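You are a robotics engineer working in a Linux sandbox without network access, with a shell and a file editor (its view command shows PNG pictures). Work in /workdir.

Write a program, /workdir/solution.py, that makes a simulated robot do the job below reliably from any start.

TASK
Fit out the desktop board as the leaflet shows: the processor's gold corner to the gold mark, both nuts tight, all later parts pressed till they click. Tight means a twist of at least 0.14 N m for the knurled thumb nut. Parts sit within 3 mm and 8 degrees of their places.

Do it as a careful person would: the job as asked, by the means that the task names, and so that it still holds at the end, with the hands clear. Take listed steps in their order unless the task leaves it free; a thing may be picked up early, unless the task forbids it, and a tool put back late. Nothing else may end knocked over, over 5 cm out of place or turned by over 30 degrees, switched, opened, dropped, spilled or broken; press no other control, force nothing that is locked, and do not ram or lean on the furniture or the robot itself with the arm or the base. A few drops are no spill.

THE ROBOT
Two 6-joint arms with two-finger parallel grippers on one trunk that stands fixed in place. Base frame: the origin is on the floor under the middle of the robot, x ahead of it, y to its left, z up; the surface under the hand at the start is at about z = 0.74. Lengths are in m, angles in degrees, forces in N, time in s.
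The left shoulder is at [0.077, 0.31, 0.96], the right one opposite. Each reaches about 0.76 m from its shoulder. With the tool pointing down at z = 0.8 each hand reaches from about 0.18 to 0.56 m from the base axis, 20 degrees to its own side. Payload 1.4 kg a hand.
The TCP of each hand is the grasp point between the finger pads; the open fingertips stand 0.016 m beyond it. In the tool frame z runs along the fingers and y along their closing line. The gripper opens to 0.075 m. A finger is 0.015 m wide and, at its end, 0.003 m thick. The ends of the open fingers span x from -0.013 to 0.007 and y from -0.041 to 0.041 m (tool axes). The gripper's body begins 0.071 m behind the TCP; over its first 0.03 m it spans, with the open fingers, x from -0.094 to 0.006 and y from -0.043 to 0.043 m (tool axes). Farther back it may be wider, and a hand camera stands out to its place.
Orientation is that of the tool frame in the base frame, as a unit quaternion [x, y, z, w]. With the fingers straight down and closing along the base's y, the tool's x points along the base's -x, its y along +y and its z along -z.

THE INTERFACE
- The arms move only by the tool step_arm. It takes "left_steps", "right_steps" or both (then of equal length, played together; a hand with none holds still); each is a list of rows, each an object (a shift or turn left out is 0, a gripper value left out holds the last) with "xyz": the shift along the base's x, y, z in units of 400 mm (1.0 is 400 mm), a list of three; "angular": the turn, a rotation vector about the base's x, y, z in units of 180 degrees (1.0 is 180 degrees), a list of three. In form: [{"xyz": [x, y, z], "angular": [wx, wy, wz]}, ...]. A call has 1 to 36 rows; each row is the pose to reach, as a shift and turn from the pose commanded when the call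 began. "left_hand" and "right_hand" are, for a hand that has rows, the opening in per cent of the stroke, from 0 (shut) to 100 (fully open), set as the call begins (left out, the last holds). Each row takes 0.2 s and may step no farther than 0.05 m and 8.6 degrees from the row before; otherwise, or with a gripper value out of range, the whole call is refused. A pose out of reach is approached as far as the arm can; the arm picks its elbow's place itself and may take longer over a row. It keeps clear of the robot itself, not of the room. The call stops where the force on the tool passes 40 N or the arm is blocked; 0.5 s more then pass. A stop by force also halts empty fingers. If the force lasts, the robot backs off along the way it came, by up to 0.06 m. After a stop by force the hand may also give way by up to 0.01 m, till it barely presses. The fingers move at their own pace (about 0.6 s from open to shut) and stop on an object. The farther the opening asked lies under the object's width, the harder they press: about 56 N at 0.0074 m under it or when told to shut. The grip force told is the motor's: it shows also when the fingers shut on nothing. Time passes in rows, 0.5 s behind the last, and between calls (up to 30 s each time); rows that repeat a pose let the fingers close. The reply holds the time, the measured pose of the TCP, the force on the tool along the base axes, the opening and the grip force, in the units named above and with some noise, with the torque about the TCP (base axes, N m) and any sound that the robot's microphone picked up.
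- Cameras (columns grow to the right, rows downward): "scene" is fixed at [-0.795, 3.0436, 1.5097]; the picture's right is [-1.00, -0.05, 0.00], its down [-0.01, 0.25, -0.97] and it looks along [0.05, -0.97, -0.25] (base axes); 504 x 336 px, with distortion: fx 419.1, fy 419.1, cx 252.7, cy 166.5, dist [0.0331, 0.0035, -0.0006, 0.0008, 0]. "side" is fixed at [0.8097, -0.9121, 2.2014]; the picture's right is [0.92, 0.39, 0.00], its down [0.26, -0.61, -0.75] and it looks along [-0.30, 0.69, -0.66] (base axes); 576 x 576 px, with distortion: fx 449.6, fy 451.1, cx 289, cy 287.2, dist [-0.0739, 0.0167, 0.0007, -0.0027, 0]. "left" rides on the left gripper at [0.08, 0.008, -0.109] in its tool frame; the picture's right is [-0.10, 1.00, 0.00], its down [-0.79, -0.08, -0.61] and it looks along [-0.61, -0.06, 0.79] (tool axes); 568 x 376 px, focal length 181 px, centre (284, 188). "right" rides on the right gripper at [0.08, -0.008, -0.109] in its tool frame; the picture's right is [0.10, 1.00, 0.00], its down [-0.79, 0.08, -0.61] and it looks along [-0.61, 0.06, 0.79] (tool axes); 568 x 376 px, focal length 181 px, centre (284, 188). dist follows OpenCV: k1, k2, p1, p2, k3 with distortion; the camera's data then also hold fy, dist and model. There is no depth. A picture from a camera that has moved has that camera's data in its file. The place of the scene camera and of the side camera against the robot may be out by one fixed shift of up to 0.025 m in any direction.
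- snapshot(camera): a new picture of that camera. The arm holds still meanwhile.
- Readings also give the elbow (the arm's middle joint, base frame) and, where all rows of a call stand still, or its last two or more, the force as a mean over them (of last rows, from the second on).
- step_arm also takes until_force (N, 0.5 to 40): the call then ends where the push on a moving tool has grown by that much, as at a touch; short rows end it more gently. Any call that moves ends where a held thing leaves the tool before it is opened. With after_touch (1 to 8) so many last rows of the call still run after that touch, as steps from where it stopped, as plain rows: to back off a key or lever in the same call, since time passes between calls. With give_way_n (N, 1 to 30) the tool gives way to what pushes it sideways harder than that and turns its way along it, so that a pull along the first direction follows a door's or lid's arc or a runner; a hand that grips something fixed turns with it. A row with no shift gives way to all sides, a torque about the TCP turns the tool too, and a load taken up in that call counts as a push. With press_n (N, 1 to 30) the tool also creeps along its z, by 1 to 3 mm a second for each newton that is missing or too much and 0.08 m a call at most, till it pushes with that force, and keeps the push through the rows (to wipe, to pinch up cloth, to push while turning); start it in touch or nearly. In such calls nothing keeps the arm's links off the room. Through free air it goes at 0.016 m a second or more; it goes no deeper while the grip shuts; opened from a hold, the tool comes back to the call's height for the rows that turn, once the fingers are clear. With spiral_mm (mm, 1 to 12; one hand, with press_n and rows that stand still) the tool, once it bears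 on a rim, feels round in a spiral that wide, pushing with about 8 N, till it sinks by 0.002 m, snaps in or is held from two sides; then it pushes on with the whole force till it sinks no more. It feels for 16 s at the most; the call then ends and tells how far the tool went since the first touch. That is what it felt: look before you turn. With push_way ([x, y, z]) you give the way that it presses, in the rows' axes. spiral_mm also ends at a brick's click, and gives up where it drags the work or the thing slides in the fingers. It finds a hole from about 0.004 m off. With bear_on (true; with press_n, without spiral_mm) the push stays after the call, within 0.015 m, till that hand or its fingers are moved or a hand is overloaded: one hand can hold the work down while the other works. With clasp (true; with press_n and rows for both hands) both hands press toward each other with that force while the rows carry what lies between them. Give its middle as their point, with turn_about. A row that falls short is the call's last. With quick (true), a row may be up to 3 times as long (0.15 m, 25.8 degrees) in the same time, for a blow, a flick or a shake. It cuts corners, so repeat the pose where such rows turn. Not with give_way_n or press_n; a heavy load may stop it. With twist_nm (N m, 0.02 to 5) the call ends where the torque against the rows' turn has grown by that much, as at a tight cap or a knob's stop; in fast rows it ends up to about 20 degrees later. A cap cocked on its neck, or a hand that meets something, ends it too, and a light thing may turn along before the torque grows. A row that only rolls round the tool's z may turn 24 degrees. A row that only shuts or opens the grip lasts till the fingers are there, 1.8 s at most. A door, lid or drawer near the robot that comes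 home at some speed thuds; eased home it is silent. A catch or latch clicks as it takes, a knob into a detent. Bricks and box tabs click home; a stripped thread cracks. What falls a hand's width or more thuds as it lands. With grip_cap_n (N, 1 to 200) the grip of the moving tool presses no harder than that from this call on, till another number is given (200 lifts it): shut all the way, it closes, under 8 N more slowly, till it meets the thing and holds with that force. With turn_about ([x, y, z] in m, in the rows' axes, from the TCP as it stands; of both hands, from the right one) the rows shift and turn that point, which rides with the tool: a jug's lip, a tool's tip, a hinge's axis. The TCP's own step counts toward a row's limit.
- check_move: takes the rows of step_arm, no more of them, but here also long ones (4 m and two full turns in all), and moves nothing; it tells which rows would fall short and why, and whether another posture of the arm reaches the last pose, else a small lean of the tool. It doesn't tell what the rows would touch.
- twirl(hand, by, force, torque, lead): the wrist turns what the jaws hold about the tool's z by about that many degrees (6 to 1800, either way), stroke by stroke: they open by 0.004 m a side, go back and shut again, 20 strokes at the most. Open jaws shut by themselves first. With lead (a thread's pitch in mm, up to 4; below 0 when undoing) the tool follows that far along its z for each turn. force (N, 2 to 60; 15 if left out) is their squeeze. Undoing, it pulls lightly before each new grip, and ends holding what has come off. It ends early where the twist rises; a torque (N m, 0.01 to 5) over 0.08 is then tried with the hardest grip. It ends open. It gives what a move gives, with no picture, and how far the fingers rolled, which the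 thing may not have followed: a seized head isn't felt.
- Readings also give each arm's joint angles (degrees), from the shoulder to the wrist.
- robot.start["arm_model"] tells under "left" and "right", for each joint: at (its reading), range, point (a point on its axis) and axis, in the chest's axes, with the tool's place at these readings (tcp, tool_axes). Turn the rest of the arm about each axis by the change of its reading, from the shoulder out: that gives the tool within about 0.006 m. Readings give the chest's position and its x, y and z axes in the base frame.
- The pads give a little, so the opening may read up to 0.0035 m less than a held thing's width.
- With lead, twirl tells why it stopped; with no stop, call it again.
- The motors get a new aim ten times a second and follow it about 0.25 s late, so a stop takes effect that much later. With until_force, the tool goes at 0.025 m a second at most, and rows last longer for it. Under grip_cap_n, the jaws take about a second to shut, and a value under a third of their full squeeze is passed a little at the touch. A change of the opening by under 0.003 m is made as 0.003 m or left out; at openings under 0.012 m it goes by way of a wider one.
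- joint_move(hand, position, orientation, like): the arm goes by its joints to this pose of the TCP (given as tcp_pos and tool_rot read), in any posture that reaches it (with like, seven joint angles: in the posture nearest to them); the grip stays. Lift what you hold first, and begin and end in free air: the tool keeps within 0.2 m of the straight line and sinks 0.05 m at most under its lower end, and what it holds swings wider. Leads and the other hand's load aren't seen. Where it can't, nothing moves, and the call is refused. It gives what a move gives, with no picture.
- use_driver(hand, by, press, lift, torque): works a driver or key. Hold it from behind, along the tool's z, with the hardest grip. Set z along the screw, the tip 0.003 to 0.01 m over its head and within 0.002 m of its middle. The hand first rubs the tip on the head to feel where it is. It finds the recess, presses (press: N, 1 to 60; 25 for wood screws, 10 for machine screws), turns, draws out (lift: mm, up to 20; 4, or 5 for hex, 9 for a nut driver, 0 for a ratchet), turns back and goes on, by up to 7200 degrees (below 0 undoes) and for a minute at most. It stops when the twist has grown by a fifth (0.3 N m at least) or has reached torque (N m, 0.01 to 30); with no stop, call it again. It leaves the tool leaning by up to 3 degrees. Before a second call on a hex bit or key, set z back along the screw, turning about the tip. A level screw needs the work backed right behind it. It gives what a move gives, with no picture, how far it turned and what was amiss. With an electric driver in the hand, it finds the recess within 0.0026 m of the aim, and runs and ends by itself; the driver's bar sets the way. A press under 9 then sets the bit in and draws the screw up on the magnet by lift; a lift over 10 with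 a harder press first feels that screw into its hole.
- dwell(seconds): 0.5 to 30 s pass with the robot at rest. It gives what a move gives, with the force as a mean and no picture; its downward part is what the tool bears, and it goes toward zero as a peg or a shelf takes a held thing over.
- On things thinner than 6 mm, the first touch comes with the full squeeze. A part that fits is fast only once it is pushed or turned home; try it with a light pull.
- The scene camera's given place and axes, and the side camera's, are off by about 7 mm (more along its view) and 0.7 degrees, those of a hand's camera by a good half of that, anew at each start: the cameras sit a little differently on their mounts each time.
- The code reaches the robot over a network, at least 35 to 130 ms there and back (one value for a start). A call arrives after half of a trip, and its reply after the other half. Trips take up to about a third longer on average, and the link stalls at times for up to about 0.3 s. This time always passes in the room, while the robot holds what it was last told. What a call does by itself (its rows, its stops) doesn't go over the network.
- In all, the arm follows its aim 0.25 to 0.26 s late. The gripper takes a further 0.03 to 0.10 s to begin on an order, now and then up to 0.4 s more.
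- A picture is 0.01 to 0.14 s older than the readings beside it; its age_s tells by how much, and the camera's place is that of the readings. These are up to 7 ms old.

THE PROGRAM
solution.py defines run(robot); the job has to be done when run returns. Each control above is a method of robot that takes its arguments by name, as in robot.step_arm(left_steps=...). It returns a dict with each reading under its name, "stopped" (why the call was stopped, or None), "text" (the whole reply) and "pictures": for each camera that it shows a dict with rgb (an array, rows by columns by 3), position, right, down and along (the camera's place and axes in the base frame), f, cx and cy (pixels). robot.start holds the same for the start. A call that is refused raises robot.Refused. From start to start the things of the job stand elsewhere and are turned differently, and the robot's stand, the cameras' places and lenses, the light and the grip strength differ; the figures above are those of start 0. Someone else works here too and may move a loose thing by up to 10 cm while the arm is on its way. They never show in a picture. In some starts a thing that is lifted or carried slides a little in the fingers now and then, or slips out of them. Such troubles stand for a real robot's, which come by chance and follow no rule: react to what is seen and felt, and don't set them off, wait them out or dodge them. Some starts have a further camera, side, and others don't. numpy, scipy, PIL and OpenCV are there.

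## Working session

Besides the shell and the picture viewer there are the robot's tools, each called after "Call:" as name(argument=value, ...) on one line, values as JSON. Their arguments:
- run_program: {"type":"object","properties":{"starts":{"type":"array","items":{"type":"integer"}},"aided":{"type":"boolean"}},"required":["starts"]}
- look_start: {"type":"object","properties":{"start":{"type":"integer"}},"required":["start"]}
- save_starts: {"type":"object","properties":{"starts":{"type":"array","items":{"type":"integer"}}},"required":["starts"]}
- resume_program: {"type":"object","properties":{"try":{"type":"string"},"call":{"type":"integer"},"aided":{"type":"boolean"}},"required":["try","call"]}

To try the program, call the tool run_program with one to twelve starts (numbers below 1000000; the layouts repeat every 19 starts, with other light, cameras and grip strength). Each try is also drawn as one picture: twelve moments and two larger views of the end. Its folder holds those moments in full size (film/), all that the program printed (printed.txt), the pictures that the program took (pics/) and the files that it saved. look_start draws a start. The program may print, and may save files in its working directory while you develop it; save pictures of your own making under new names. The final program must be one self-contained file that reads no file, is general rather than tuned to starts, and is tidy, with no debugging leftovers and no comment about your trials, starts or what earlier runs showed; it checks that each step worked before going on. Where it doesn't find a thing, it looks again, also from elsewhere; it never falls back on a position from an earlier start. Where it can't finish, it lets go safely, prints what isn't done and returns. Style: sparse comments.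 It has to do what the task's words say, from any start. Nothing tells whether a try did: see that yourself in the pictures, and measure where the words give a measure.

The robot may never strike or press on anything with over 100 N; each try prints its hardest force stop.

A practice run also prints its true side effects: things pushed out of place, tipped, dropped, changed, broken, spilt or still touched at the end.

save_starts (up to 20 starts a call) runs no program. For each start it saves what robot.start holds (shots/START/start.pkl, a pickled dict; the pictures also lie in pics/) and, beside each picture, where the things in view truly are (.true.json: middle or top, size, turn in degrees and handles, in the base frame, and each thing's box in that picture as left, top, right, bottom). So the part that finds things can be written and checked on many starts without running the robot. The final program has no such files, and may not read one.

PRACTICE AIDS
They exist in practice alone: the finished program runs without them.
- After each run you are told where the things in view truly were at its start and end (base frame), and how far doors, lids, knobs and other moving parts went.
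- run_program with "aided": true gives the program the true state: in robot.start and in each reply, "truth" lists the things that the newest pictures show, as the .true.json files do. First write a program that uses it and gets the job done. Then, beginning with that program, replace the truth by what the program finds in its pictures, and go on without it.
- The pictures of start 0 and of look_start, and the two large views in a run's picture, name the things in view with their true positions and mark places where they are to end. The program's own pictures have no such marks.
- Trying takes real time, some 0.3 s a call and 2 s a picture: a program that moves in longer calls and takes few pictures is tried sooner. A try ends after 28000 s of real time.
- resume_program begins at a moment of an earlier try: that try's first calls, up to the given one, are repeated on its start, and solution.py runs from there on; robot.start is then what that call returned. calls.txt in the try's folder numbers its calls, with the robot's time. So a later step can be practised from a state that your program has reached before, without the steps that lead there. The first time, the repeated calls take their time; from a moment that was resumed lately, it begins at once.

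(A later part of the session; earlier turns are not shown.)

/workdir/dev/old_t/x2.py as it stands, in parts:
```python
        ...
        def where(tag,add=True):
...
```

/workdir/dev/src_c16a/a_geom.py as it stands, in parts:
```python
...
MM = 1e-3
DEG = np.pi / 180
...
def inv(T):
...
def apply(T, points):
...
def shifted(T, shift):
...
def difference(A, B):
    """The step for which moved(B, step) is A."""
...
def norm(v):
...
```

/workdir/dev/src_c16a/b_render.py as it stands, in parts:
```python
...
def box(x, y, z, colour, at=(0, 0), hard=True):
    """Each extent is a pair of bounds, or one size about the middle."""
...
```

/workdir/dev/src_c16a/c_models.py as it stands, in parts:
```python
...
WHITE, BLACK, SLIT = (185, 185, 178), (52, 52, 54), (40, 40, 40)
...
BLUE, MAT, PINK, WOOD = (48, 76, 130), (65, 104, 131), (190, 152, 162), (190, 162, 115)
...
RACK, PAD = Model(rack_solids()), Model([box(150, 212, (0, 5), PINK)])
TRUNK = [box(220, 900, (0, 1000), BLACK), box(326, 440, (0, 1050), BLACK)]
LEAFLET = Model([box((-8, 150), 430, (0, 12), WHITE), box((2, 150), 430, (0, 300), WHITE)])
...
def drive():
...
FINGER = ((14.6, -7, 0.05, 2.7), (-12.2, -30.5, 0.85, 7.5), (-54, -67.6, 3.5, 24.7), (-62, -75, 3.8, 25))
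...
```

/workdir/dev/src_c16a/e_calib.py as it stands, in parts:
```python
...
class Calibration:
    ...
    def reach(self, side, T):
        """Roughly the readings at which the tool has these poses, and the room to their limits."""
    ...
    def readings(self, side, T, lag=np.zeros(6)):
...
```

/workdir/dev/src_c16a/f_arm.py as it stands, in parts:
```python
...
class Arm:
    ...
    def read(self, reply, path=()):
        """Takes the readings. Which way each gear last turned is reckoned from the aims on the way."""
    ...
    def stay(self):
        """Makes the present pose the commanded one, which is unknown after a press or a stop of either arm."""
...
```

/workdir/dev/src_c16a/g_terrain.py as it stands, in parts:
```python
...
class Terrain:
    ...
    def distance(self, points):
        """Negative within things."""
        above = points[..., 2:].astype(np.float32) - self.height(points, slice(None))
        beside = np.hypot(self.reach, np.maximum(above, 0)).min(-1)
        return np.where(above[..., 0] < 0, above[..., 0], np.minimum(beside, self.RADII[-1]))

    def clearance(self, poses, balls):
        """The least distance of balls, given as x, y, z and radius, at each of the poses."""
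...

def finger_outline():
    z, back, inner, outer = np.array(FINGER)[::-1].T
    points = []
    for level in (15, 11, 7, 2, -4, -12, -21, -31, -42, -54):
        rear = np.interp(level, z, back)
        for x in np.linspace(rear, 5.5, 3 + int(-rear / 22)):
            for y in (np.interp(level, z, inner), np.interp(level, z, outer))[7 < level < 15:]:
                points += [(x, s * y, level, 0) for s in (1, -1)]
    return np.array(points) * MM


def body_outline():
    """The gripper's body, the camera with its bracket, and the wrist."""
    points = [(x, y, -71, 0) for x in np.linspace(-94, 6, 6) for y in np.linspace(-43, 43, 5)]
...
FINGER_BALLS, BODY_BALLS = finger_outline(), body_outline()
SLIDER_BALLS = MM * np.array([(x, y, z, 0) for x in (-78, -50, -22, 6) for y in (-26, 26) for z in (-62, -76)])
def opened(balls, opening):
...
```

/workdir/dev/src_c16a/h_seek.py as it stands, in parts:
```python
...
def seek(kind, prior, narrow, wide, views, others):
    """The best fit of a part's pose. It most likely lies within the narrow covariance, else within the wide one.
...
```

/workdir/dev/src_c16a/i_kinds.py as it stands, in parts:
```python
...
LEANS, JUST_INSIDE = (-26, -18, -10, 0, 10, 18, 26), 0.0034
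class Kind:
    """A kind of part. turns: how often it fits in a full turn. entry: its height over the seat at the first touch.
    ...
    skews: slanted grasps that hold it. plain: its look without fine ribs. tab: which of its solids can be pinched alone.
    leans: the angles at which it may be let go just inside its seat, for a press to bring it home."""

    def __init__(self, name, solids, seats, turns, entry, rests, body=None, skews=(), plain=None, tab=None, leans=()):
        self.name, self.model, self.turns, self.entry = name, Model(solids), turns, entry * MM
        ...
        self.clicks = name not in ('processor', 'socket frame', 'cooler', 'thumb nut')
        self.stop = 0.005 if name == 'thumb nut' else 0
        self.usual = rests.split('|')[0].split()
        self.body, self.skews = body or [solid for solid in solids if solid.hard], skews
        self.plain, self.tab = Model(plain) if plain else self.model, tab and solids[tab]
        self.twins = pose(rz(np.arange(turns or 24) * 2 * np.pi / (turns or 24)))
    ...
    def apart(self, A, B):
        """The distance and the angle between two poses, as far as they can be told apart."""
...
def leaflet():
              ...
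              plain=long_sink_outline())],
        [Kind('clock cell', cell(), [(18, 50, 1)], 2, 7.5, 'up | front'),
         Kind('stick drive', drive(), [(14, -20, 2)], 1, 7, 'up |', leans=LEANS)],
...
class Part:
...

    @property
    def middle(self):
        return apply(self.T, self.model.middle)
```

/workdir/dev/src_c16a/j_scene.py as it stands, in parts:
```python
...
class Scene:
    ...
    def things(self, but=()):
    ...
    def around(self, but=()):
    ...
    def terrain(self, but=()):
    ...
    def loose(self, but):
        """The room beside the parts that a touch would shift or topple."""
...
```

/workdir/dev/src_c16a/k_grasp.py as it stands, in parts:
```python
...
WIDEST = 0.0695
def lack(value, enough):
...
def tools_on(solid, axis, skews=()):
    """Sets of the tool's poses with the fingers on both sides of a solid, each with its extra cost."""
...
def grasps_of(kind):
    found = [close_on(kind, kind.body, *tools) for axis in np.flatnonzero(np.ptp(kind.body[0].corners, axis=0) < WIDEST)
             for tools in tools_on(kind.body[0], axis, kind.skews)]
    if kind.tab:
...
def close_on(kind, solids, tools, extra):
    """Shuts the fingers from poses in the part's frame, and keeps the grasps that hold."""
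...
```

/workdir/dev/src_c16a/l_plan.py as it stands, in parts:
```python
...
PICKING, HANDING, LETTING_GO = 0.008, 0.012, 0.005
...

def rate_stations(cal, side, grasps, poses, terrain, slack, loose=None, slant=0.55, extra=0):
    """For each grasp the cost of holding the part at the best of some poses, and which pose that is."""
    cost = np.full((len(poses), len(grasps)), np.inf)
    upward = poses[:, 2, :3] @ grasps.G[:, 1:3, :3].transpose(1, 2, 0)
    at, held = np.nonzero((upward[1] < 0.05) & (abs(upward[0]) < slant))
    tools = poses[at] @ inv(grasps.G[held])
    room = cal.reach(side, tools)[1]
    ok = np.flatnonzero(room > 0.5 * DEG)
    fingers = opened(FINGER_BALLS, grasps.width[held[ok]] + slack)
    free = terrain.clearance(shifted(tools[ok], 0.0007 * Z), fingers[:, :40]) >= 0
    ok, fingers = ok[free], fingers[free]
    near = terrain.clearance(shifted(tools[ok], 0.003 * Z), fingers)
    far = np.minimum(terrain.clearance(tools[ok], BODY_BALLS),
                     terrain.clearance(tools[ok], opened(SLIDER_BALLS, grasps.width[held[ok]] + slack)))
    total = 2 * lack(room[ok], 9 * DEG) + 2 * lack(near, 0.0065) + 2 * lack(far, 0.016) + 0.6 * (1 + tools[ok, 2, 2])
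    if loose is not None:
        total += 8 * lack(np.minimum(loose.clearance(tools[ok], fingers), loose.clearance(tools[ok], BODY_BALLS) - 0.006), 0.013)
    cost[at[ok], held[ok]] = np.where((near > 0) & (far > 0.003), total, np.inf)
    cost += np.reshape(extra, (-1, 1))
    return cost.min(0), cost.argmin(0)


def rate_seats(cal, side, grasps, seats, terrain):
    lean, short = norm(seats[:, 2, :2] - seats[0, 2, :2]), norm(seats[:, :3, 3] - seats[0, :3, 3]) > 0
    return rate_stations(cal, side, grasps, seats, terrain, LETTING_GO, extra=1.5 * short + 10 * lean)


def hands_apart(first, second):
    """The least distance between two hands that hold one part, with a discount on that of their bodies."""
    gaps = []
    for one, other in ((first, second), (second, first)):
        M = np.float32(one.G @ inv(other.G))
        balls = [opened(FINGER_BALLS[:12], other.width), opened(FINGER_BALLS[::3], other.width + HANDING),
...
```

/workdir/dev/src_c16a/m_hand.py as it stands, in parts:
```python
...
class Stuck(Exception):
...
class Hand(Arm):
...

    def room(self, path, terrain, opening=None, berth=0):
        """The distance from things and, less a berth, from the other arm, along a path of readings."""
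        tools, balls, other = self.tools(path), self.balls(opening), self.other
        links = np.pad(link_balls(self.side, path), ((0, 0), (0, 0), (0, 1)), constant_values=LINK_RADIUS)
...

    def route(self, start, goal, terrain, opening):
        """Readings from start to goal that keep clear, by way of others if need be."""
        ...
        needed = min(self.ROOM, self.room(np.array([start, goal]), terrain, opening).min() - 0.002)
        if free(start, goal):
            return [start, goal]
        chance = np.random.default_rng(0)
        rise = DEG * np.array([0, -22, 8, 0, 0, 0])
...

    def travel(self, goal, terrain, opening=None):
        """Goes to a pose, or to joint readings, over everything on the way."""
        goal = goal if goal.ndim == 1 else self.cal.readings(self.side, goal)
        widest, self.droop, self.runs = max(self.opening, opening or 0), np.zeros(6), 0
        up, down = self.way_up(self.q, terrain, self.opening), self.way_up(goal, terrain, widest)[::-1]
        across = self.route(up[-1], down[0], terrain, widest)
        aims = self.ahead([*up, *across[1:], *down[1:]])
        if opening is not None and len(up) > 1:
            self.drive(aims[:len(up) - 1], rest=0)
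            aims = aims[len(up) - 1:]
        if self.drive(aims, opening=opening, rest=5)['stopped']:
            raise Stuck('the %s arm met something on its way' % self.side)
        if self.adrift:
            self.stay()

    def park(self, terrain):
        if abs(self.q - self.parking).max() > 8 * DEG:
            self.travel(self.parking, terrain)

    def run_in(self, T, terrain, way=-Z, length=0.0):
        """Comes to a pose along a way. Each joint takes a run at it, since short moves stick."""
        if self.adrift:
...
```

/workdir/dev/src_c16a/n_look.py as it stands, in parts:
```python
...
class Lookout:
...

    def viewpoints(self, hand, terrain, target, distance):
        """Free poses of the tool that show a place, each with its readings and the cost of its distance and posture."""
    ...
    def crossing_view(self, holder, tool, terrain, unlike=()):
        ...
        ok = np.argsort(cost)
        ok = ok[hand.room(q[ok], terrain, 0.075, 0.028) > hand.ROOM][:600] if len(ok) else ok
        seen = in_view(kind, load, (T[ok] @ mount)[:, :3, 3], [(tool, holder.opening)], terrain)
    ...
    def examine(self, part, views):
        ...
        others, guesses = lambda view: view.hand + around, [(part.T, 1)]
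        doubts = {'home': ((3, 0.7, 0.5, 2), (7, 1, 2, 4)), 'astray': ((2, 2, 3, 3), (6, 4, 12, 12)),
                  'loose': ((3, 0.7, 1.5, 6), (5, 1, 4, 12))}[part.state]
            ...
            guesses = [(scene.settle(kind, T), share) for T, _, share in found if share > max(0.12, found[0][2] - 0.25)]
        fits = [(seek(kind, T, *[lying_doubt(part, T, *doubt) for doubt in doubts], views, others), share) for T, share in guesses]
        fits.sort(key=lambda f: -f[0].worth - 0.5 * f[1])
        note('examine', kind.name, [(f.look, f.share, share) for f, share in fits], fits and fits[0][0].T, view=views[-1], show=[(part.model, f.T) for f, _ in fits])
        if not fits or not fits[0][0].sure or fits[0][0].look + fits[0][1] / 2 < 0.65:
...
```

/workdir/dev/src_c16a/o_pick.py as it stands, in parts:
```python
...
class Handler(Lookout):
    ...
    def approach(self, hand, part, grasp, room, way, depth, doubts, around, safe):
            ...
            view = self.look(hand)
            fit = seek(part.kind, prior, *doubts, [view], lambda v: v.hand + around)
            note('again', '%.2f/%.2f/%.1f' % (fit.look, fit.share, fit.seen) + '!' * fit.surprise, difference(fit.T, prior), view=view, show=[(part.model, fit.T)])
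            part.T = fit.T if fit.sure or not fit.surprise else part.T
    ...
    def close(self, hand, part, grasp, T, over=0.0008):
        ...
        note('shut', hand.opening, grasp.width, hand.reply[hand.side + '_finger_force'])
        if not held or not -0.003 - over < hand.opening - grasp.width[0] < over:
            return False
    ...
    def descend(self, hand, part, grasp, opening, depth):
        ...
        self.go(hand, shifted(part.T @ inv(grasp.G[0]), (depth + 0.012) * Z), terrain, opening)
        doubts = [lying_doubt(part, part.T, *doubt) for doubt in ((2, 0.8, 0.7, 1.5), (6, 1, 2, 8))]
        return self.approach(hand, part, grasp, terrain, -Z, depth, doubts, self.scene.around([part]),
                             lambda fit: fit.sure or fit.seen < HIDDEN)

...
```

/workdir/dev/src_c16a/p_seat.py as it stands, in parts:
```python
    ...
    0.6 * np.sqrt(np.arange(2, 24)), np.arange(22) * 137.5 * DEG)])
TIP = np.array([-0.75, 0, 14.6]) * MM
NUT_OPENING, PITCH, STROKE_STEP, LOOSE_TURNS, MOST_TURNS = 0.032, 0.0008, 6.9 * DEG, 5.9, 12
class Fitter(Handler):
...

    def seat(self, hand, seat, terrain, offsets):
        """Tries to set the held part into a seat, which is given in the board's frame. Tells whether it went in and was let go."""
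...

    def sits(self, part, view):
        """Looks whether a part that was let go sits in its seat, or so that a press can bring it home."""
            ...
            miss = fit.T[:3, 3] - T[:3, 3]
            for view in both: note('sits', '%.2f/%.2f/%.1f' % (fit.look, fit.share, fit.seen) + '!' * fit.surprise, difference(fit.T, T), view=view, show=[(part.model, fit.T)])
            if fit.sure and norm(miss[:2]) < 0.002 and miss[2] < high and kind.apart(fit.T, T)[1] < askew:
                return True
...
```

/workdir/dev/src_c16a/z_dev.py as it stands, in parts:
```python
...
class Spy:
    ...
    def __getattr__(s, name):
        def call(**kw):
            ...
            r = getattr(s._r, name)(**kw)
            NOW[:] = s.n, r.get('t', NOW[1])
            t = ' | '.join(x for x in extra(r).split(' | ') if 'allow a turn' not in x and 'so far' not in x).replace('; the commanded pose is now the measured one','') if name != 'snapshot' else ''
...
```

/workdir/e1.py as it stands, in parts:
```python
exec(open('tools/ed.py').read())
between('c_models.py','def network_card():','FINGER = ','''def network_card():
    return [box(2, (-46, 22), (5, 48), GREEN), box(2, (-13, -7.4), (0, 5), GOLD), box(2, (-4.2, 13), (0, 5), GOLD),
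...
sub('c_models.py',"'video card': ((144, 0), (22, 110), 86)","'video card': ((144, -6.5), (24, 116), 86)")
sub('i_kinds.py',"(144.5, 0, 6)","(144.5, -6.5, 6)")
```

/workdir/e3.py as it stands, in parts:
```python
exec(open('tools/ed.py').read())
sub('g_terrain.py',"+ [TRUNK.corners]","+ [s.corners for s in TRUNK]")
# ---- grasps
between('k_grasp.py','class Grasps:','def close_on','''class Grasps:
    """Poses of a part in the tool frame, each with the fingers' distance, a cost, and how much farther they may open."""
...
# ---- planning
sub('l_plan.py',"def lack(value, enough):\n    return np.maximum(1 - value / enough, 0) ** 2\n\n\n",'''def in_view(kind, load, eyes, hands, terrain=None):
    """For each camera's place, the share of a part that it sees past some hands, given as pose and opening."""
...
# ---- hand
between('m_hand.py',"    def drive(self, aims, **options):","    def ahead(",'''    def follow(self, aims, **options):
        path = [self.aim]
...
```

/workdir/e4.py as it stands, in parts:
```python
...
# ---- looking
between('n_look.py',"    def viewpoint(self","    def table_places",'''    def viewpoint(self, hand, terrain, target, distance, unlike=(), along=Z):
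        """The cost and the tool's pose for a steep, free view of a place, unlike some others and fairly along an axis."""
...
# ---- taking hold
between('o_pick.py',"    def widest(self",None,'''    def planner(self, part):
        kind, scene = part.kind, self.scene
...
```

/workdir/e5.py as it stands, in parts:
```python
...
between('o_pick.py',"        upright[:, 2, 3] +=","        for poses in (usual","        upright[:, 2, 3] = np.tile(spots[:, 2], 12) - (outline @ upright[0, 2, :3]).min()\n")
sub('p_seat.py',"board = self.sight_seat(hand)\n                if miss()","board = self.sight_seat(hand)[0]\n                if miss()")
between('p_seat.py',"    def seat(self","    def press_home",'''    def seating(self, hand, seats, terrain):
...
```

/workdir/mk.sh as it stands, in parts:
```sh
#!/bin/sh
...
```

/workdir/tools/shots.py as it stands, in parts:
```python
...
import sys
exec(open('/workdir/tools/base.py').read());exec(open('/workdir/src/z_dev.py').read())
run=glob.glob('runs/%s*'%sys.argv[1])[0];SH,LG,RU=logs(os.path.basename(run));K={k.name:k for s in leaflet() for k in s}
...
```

```bash
cd /workdir && cat > /tmp/e.py <<'E'
exec(open('/workdir/tools/ed.py').read())
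# terrain
sub('g_terrain.py','''        """Negative within things."""
''','''        """Negative within things."""
        if points.size > 300000:
            return np.concatenate([self.distance(half) for half in np.array_split(points, 2)])
''')
between('g_terrain.py','def finger_outline','def body_outline','''def finger_outline():
    """Points on both shut fingers from the tips upward, then more on their edges."""
    z, back, inner, outer = np.array(FINGER)[::-1].T
    points = []
    for k, level in enumerate((15.5, 11, 7, 2, -4, -12, -21, -31, -42, -54, -8, -16.5, -26, -36.5, -48)):
        rear = np.interp(level, z, back)
        for x in np.linspace(rear, 5.5, 3 + int(-rear / 22) if k < 10 else 2):
            for y in (np.interp(level, z, inner), np.interp(level, z, outer))[7 < level < 15:]:
                points += [(x, s * y, level, level < 0) for s in (1, -1)]
    return np.array(points) * MM


''')
sub('c_models.py','TRUNK = [box(220, 900, (0, 1000), BLACK), box(326, 440, (0, 1050), BLACK)]','TRUNK = [box(240, 900, (0, 1000), BLACK), box(360, 470, (0, 1050), BLACK)]')
# hand
sub('m_hand.py','''opening=None, berth=0):
        """The distance from things and, less a berth, from the other arm, along a path of readings."""
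''','''opening=None, berth=0.015):
        """The distance from things and, less a berth, from the other arm, along a path of readings."""
        if len(path) > 500:
            return np.concatenate([self.room(half, terrain, opening, berth) for half in np.array_split(path, 2)])
''')
sub('m_hand.py','def route(self, start, goal, terrain, opening):','def route(self, start, goal, terrain, opening, detour):')
sub('m_hand.py','''        if free(start, goal):
            return [start, goal]
        chance = np.random.default_rng(0)''','''        if not detour and free(start, goal):
            return [start, goal]
        chance = np.random.default_rng(detour)''')
between('m_hand.py','    def travel(','    def park(','''    def travel(self, goal, terrain, opening=None):
        """Goes to a pose, or to joint readings, over everything on the way. Where the robot balks, it tries a detour."""
        goal = goal if goal.ndim == 1 else self.cal.readings(self.side, goal)
        for detour in range(3):
            widest, self.droop, self.runs = max(self.opening, opening or 0), np.zeros(6), 0
            up, down = self.way_up(self.q, terrain, self.opening), self.way_up(goal, terrain, widest)[::-1]
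            across = self.route(up[-1], down[0], terrain, widest, detour)
            aims = self.ahead([*up, *across[1:], *down[1:]])
            if opening is not None and len(up) > 1:
                self.drive(aims[:len(up) - 1], rest=0)
                aims = aims[len(up) - 1:]
            reply = self.drive(aims, opening=opening, rest=5)
            if self.adrift:
                self.stay()
            if not reply['stopped'] or 'out of reach' in reply['text'] and abs(self.q - goal).max() < 7 * DEG:
                return
            if 'out of reach' not in reply['text']:
                break
        raise Stuck('the %s arm met something on its way' % self.side)

''')
sub('n_look.py','terrain, 0.075, 0.028)','terrain, 0.075, 0.035)')
# seats with margin
between('l_plan.py','def rate_stations','def hands_apart','''def rate_stations(cal, side, grasps, poses, terrain, slack, loose=None, slant=0.55, extra=0):
    """For each grasp the cost of holding the part at the best of some poses, and which pose that is.

    In a seat the fingertips need room both ways: opened, and squeezed into the part's outline."""
    cost = np.full((len(poses), len(grasps)), np.inf, np.float32)
    upward = np.float32(poses[:, 2, :3]) @ np.float32(grasps.G[:, 1:3, :3]).transpose(1, 2, 0)
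    pairs = np.argwhere((upward[1] < 0.05) & (abs(upward[0]) < slant))
    for at, held in [batch.T for batch in np.array_split(pairs, 1 + len(pairs) // 6000)]:
        tools, width = poses[at] @ inv(grasps.G[held]), grasps.width[held]
        room = cal.reach(side, tools)[1]
        ok = np.flatnonzero(room > 0.5 * DEG)
        gaps = [width[ok] + slack] + [np.maximum(width[ok] - 0.003, 0)] * (slack == LETTING_GO)
        tips = np.min([terrain.clearance(shifted(tools[ok], 0.0012 * Z), opened(FINGER_BALLS[:40], gap)) for gap in gaps], 0)
        ok, tips = ok[tips >= 0], tips[tips >= 0]
        fingers = opened(FINGER_BALLS, width[ok] + slack)
        near = terrain.clearance(shifted(tools[ok], 0.003 * Z), fingers)
        far = np.minimum(terrain.clearance(tools[ok], BODY_BALLS), terrain.clearance(tools[ok], opened(SLIDER_BALLS, width[ok] + slack)))
        total = 2 * lack(room[ok], 9 * DEG) + 2 * lack(near, 0.006) + 2 * lack(far, 0.016) + 0.6 * (1 + tools[ok, 2, 2])
        total += (3 * lack(tips, 0.0038) + 3 * lack(near, 0.004)) * (slack == LETTING_GO)
        if loose is not None:
            total += 8 * lack(np.minimum(loose.clearance(tools[ok], fingers), loose.clearance(tools[ok], BODY_BALLS) - 0.006), 0.013)
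        cost[at[ok], held[ok]] = np.where((near > -0.0007) & (far > 0.003), total, np.inf)
    cost += np.reshape(extra, (-1, 1))
    return cost.min(0), cost.argmin(0)


def rate_seats(cal, side, grasps, seats, terrain):
    lean, short = norm(seats[:, 2, :2] - seats[0, 2, :2]), norm(seats[:, :3, 3] - seats[0, :3, 3]) > 0
    return rate_stations(cal, side, grasps, seats, terrain, LETTING_GO, extra=1.5 * short + 10 * lean)


''')
sub('k_grasp.py','''    found = [close_on(kind, kind.body, *tools) for axis in np.flatnonzero(np.ptp(kind.body[0].corners, axis=0) < WIDEST)
             for tools in tools_on(kind.body[0], axis, kind.skews)]''','''    found = [close_on(kind, kind.body, batch, extra) for axis in np.flatnonzero(np.ptp(kind.body[0].corners, axis=0) < WIDEST)
             for tools, extra in tools_on(kind.body[0], axis, kind.skews) for batch in np.array_split(tools, 1 + len(tools) // 2000)]''')
sub('p_seat.py','14.6]) * MM','15.5]) * MM')
sub('o_pick.py','not -0.003 - over < hand.opening','not -0.0048 - over < hand.opening')
# kinds
sub('i_kinds.py','''        self.stop = 0.005 if name == 'thumb nut' else 0
''','''        self.stop = 0.005 if name == 'thumb nut' else 0
        self.broad = np.ptp(self.model.corners[self.model.corners[:, 2] < 0.001], axis=0)[:2].min() > 0.0138
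        self.at_home = Kind(name, solids + [nest], seats, turns, entry, rests) if nest else self
''')
sub('i_kinds.py','tab=None, leans=()):','tab=None, leans=(), nest=None):')
sub('i_kinds.py','''for a press to bring it home."""''','''for a press to bring it home.
    nest: what it stands in at first, which helps to make it out. A broad part lies flat in its seat."""''')
sub('i_kinds.py',"2, 7.5, 'up | front'),","2, 7.5, 'up | front', nest=box(12, 24, (0, 6), PINK)),")
sub('i_kinds.py','''    @property
    def middle(self):''','''    @property
    def sight(self):
        return self.kind.at_home if self.state == 'home' else self.kind

    @property
    def middle(self):''')
sub('n_look.py',"fits = [(seek(kind, T,","fits = [(seek(part.sight, T,")
sub('n_look.py',"'home': ((3, 0.7, 0.5, 2), (7, 1, 2, 4))","'home': ((3, 0.7, 0.5, 1.5), (7, 1, 2, 3))")
sub('n_look.py',"[lying_doubt(part, T, *doubt) for doubt in doubts], views, others), share)","[lying_doubt(part, T, *doubt) + self.unsteadiness(views[0], T) for doubt in doubts], views, others), share)")
sub('n_look.py','''    def viewpoints(self''','''    def unsteadiness(self, view, T):
        """The covariance of a pose, as a picture shows it, that comes from the doubt about the camera's place."""
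        return about(T, self.cal.board[:3, 3], view.doubt)

    def viewpoints(self''')
sub('o_pick.py',"fit = seek(part.kind, prior, *doubts, [view], lambda v: v.hand + around)","fit = seek(part.sight, prior, *[doubt + 2 * self.unsteadiness(view, prior) for doubt in doubts], [view], lambda v: v.hand + around)")
sub('o_pick.py','''        doubts = [lying_doubt(part, part.T, *doubt) for doubt in ((2, 0.8, 0.7, 1.5), (6, 1, 2, 8))]
        return self.approach(hand, part, grasp, terrain, -Z, depth, doubts, self.scene.around([part]),
                             lambda fit: fit.sure or fit.seen < HIDDEN)''','''        home = part.state == 'home'
        doubts = [lying_doubt(part, part.T, *doubt) for doubt in ((2, 0.8, 0.7, 1.5), (6, 1, 2, 2 if home else 8))]
        return self.approach(hand, part, grasp, terrain, -Z, depth, doubts, self.scene.around([part]),
                             lambda fit: fit.sure or fit.seen < HIDDEN or home and fit.look > 0.35 and not fit.surprise)''')
sub('o_pick.py',"difference(fit.T, prior), view=view,","difference(fit.T, prior), err(part, fit.T), 1e3 * np.sqrt(np.diag(self.unsteadiness(view, prior))[:3]), view=view,")
sub('n_look.py',"fits and fits[0][0].T, view=views[-1]","fits and fits[0][0].T, fits and err(part, fits[0][0].T), view=views[-1]")
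between('p_seat.py','    def seat(self','    def sits(self','''    def gone_in(self, hand, seat, depth, terrain, felt=None):
        """Looks whether the held part is inside its seat, or over it with the fingers resting on something."""
        kind, seen = hand.part.kind, self.sight_seat(hand)[0]
        miss, shift = difference(hand.load, seen @ seat), self.scene.board @ inv(seen)
        height, aside = miss[2] if felt is None else (felt + 2 * miss[2]) / 3, norm(miss[:2])
        room = terrain.clearance(shift @ hand.tool, opened(FINGER_BALLS, hand.opening))
        note('peck' if felt is not None else 'no click', felt, miss, room, err(hand.part, shift @ hand.load))
        if room < 0.0012 and aside < 0.0012 and height < depth + (0.004 if kind.broad else -0.001):
            return True
        if felt is None:
            return height < depth + (0.001 if kind.broad else -0.0007) and aside < 0.0025
        return height < (depth + kind.stop) / 2 + 0.0005 and aside < (0.007 if kind.broad and kind.clicks else 0.0025)

    def seat(self, hand, seat, terrain, offsets):
        """Tries to set the held part into a seat, which is given in the board's frame. Tells whether it went in and was let go."""
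        part, kind = hand.part, hand.part.kind
        level = seat[2, 3] < part.seat[2, 3] + 1e-6
        depth = kind.entry if level else JUST_INSIDE
        entry, stop, first = shifted(seat, depth * Z), shifted(seat, kind.stop * Z), hand.grasp.G[0].copy()
        board = self.present(hand, entry, terrain)
        for offset in offsets:
            distance, angle = kind.apart(hand.grasp.G[0], first)
            if angle > 10 * DEG or (distance > 0.003 or angle > 4 * DEG) and np.isinf(self.seating(hand, (board @ seat)[None], terrain)[0]):
                break
            board = self.line_up(hand, shifted(entry, offset), terrain, board)
            point, clicks = apply(board, seat[:3, 3]), hand.clicks
            home = self.cal.readings(hand.side, board @ shifted(stop, offset) @ inv(hand.grasp.G[0]))
            hand.push(5, point, hand.sink(hand.load[2, 3] - point[2] - depth + 0.001, point))
            hand.push(10, point, home)
            inside = hand.clicks > clicks or self.gone_in(hand, seat, depth, terrain, hand.load[2, 3] - point[2] + 0.0023)
            if inside and kind.clicks and level:
                hand.press(point, home, clicks)
            hand.relax(point)
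            if inside and kind.clicks and level and hand.clicks == clicks:
                inside = self.gone_in(hand, seat, depth, terrain)
            if inside:
                self.release(hand, self.scene.board @ (stop if level else part.seat), terrain, 'seated')
                part.fast, part.turns = hand.clicks > clicks, 0
                return True
            hand.glide(shifted(hand.tool, (point[2] + depth + 0.01 - hand.load[2, 3]) * Z))
        hand.glide(shifted(hand.tool, 0.02 * Z))
        return False

''')
sub('p_seat.py',"if fit.sure and norm(miss[:2]) < 0.002 and","if fit.sure and norm(miss[:2]) < (0.005 if kind.broad and kind.clicks else 0.002) and")
sub('p_seat.py',"difference(fit.T, T), view=view","difference(fit.T, T), err(part, inv(shift) @ fit.T), view=view")
# dev
sub('z_dev.py',"            NOW[:] = s.n","            if name == 'snapshot': TRUTH[:] = r.get('truth') or []\n            NOW[:] = s.n")
sub('z_dev.py','RUNS=[]','''RUNS=[];TRUTH=[]
NAMES={'processor':'processor','socket frame':'frame','cooler':'finned','thumb nut':'nut','fan':'cooler fan','memory stick':'memory','start button':'start','security module':'secur'}
def err(part,T):
    th=TRUTH[1] if TRUTH and isinstance(TRUTH[0],str) else TRUTH
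    if not th: return ''
    m=apply(T,part.model.middle);th=[t for t in th if NAMES.get(part.kind.name,part.kind.name) in t['name']]
    if not th: return 'E?'
    t=min(th,key=lambda t:norm(m-t['centre']))
    return 'E(%.0f %.0f %.0f t%.0f/%.0f)'%(*(m-t['centre'])*1e3,np.arccos(np.clip(T[2,2],-1,1))/DEG,t['tilt'])''')
sub('z_dev.py',"TRUTH[:] = r.get('truth') or []","TRUTH[:] = (lambda t: t['things'] if isinstance(t, dict) else t)(r.get('truth') or [])")
sub('z_dev.py',"    th=TRUTH[1] if TRUTH and isinstance(TRUTH[0],str) else TRUTH\n","    th=TRUTH\n")
E
python3 /tmp/e.py && cat t86.py | head -30; cat tools/off.py
```

```text
exec(open('/workdir/tools/off.py').read())
def note(*a,**k): pass
names=sys.argv[2].split(',') if len(sys.argv)>2 else None
for s in eval(sys.argv[1]):
    job=layout(s);job.grasps=grasps_cached;out=[]
    for part in job.scene.parts:
        if not names or part.kind.name.startswith(tuple(names)):
            pl=job.planner(part);e=min(x.min() for x in pl.ends.values());res=[]
            b=Planner.best
            def best(s_,st):
                r=b(s_,st);res.append(r);raise Done
            Planner.best=best
            try: part.T is None or job.pick(part,pl)
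            except Done: pass
            Planner.best=b
            out.append('%s %.0f/%s'%(part.kind.name[:4],e,'?' if not res else '%.0f'%res[0].cost+'h'*(res[0].taker is not None)))
        part.T=job.scene.board@part.seat;part.state='seated'
    print(s,(job.scene.board[:2,3]*1e3).round().astype(int),' '.join(out),flush=True)
exec(open('/workdir/tools/dev.py').read())
def layout(s):
    f='data/job%d.pkl'%s
    if not os.path.exists(f):
        job=job_of('037_start39','after_processor');cal,V=data(s);job.cal=cal
        job.steps=leaflet();job.kinds=[k for st in job.steps for k in st]
        for h in job.hands.values(): h.cal=cal;h.q=h.aim=h.parking;h.part=None
        job.scene=Scene(cal.board,job.kinds,V);job.scene.find([p for p in job.scene.parts if p.state=='loose'],V)
        job.scene.floor=None;job.scene.views=[];job.library={};dump(job,f)
    return resume(NoRobot(),f)
class Done(Exception): pass
GR={}
def grasps_cached(kind):
    if kind.name not in GR: GR[kind.name]=grasps_of(kind)
    g=GR[kind.name];return Grasps(g.G,g.width,g.cost.copy(),g.play)
```

```bash
cd /workdir && (/usr/bin/time -f "%es %MkB" python3 t86.py "range(0,19,2)" > /tmp/a.txt 2>&1 & /usr/bin/time -f "%es %MkB" python3 t86.py "range(1,19,2)" > /tmp/b.txt 2>&1; wait); cat /tmp/a.txt /tmp/b.txt | sed 's/ \([a-z]\{3,4\}\) / \1/g' | cut -c1-260
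```

```text
bash: line85: /usr/bin/time: No suchfile or directory
bash: line85: /usr/bin/time: No suchfile or directory
```

```bash
cd /workdir && echo "print('rss',resource.getrusage(0).ru_maxrss>>10)" >> t86.py; time (python3 t86.py "range(0,19,2)" > /tmp/a.txt 2>&1 &  python3 t86.py "range(1,19,2)" > /tmp/b.txt 2>&1; wait); cat /tmp/a.txt /tmp/b.txt | sed 's/ \([a-z]\{2\}\)[a-z]\{1,2\} / \1/g' | cut -c1-260
```

```text
0 [561  25] pr3/3 so2/3 co0/0 th0/inf th0/1 fa1/1 sq1/23h lo0/5h lo0/4h cl1/2 st9/10 dr1/2 me0/0 me1/1 se1/13h bu1/8h st1/13h wi2/9h ne1/6h vi2/8h
2 [511 -26] pr3/3 so2/2 co0/1 th0/1 th0/6h fa0/? sq1/2 lo0/4h lo0/5h cl1/1 st7/7 dr1/1 me0/0 me0/0 se1/9h bu1/8h st1/9h wi0/5h ne0/5h vi2/8h
4 [512 -24] pr2/2 so2/2 co0/0 th0/0 th0/? fa0/1 sq1/1 lo0/5h lo0/5h cl1/1 st7/7 dr1/1 me0/0 me0/0 se1/13h bu1/8h st1/7h wi1/5h ne1/7h vi2/8h
6 [511 -75] pr2/2 so2/2 co0/0 th0/0 th0/? fa0/0 sq1/inf lo0/2 lo0/5h cl1/2 st7/7 dr1/1 me0/0 me0/0 se2/12h bu1/11h st1/9h wi0/5h ne0/6h vi2/8h
8 [512 -26] pr3/3 so2/2 co0/0 th0/1 th0/1 fa0/1 sq1/1 lo0/2 lo0/4h cl1/1 st7/7 dr1/1 me0/0 me0/0 se2/inf bu1/3 st1/7h wi0/5h ne0/6h vi2/8h
10 [512 -74] pr2/2 so2/2 co0/0 th0/0 th0/2 fa0/1 sq1/7 lo0/4h lo0/4h cl1/1 st7/7 dr1/1 me0/0 me0/0 se2/10h bu1/4 st1/8h wi0/5h ne0/18h vi2/8h
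12 [512 -25] pr2/2 so2/2 co0/0 th0/1 th0/0 fa0/0 sq1/1 lo0/4h lo0/4h cl1/1 st7/7 dr1/1 me0/0 me0/0 se1/9h bu1/8h st1/18h wi0/6h ne0/8h vi2/8h
14 [511 -74] pr2/2 so2/2 co0/0 th0/0 th0/1 fa0/1 sq1/4 lo0/? lo0/? cl1/1 st7/7 dr1/1 me0/0 me0/0 se1/8h bu1/3 st1/6h wi0/5h ne0/6h vi2/8h
16 [561  25] pr3/3 so2/2 co0/1 th0/1 th0/0 fa1/2 sq1/1 lo0/1 lo0/5h cl1/3 st9/12 dr1/2 me0/0 me1/1 se2/8h bu1/8h st1/inf wi3/7h ne1/7h vi2/9h
18 [562 -77] pr2/2 so2/2 co0/inf th0/0 th0/? fa0/1 sq1/11h lo0/4h lo0/inf cl4/12 st8/8 dr1/1 me0/0 me1/1 se5/inf bu2/9h st4/16h wi1/8h ne1/6h vi2/9h
rss 608
1 [562 -75] pr2/2 so2/2 co0/1 th0/0 th0/? fa0/inf sq1/11h lo0/2 lo0/5h cl4/11 st9/12 dr2/2 me0/0 me1/1 se3/20h bu2/inf st2/inf wi1/5h ne1/6h vi2/9h
3 [513 -74] pr2/2 so2/2 co0/0 th0/1 th0/2 fa0/1 sq1/10 lo0/4h lo0/1 cl1/1 st7/7 dr1/1 me0/0 me0/0 se2/9h bu1/inf st1/9h wi0/5h ne1/6h vi2/8h
5 [562 -74] pr2/2 so2/2 co0/1 th0/5h th0/1 fa0/1 sq1/2 lo0/4h lo0/6h cl2/7 st9/9 dr1/2 me0/0 me1/1 se3/13h bu2/9h st1/9h wi1/5h ne1/7h vi2/9h
7 [ 511 -125] pr2/2 so2/2 co0/0 th0/0 th0/13h fa0/inf sq1/2 lo0/4h lo0/5h cl1/3 st7/7 dr1/1 me0/0 me0/1 se1/12h bu1/8h st1/7h wi0/5h ne0/5h vi2/3
9 [512 -76] pr2/2 so2/2 co0/0 th0/0 th0/5h fa0/inf sq1/2 lo0/6h lo0/5h cl1/2 st6/6 dr1/1 me0/0 me1/1 se2/12h bu1/12h st1/7h wi0/6h ne0/6h vi2/8h
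11 [612 -23] pr3/3 so3/3 co0/1 th1/1 th0/1 fa1/inf sq3/4 lo0/4h lo0/5h cl9/inf stinf/inf dr9/9 me0/0 me1/1 se6/inf bu3/13h st4/13h wi5/13h ne1/7h vi2/inf
13 [562 -75] pr2/2 so2/2 co0/0 th0/0 th0/1 fa0/? sq1/3 lo0/5h lo0/5h cl2/11 st7/7 dr1/1 me0/0 me1/1 se4/inf bu2/inf st2/9h wi1/10h ne1/6h vi2/9h
15 [561 -75] pr2/2 so2/2 co0/1 th0/inf th0/1 fa0/1 sq1/3 lo0/4 lo0/inf cl2/7 st8/8 dr1/1 me0/0 me1/1 se3/inf bu2/9h st2/9h wi1/5h ne1/6h vi2/9h
17 [ 562 -125] pr2/2 so2/2 co0/0 th0/0 th0/18h fa0/1 sq1/2 lo0/5h lo0/inf cl1/10 st7/7 dr1/1 me0/0 me1/1 se3/9h bu2/9h st1/inf wi1/5h ne1/6h vi2/8h
rss 672
real	2m28.444s
user	4m23.595s
sys	0m5.804s
```

```bash
cd /workdir && cat > x11.py <<'E'
def run(robot):
    job=begin(robot)
    guard(job,lambda:(job.survey(),save(job,'after_survey'),whole(job,('proc','square','long','clock','stick','drive h'),budget=130)))
E
./mk.sh x11.py; rm -rf runs/03[0-6]* ; (for i in $(seq 1 40); do free -m | sed -n 2p; ps -eo rss,pcpu,cmd --sort=-rss | head -2 | tail -1 | cut -c1-80; sleep 30; done > /tmp/free.log 2>&1 &) ; echo ok
```

```text
ok
```

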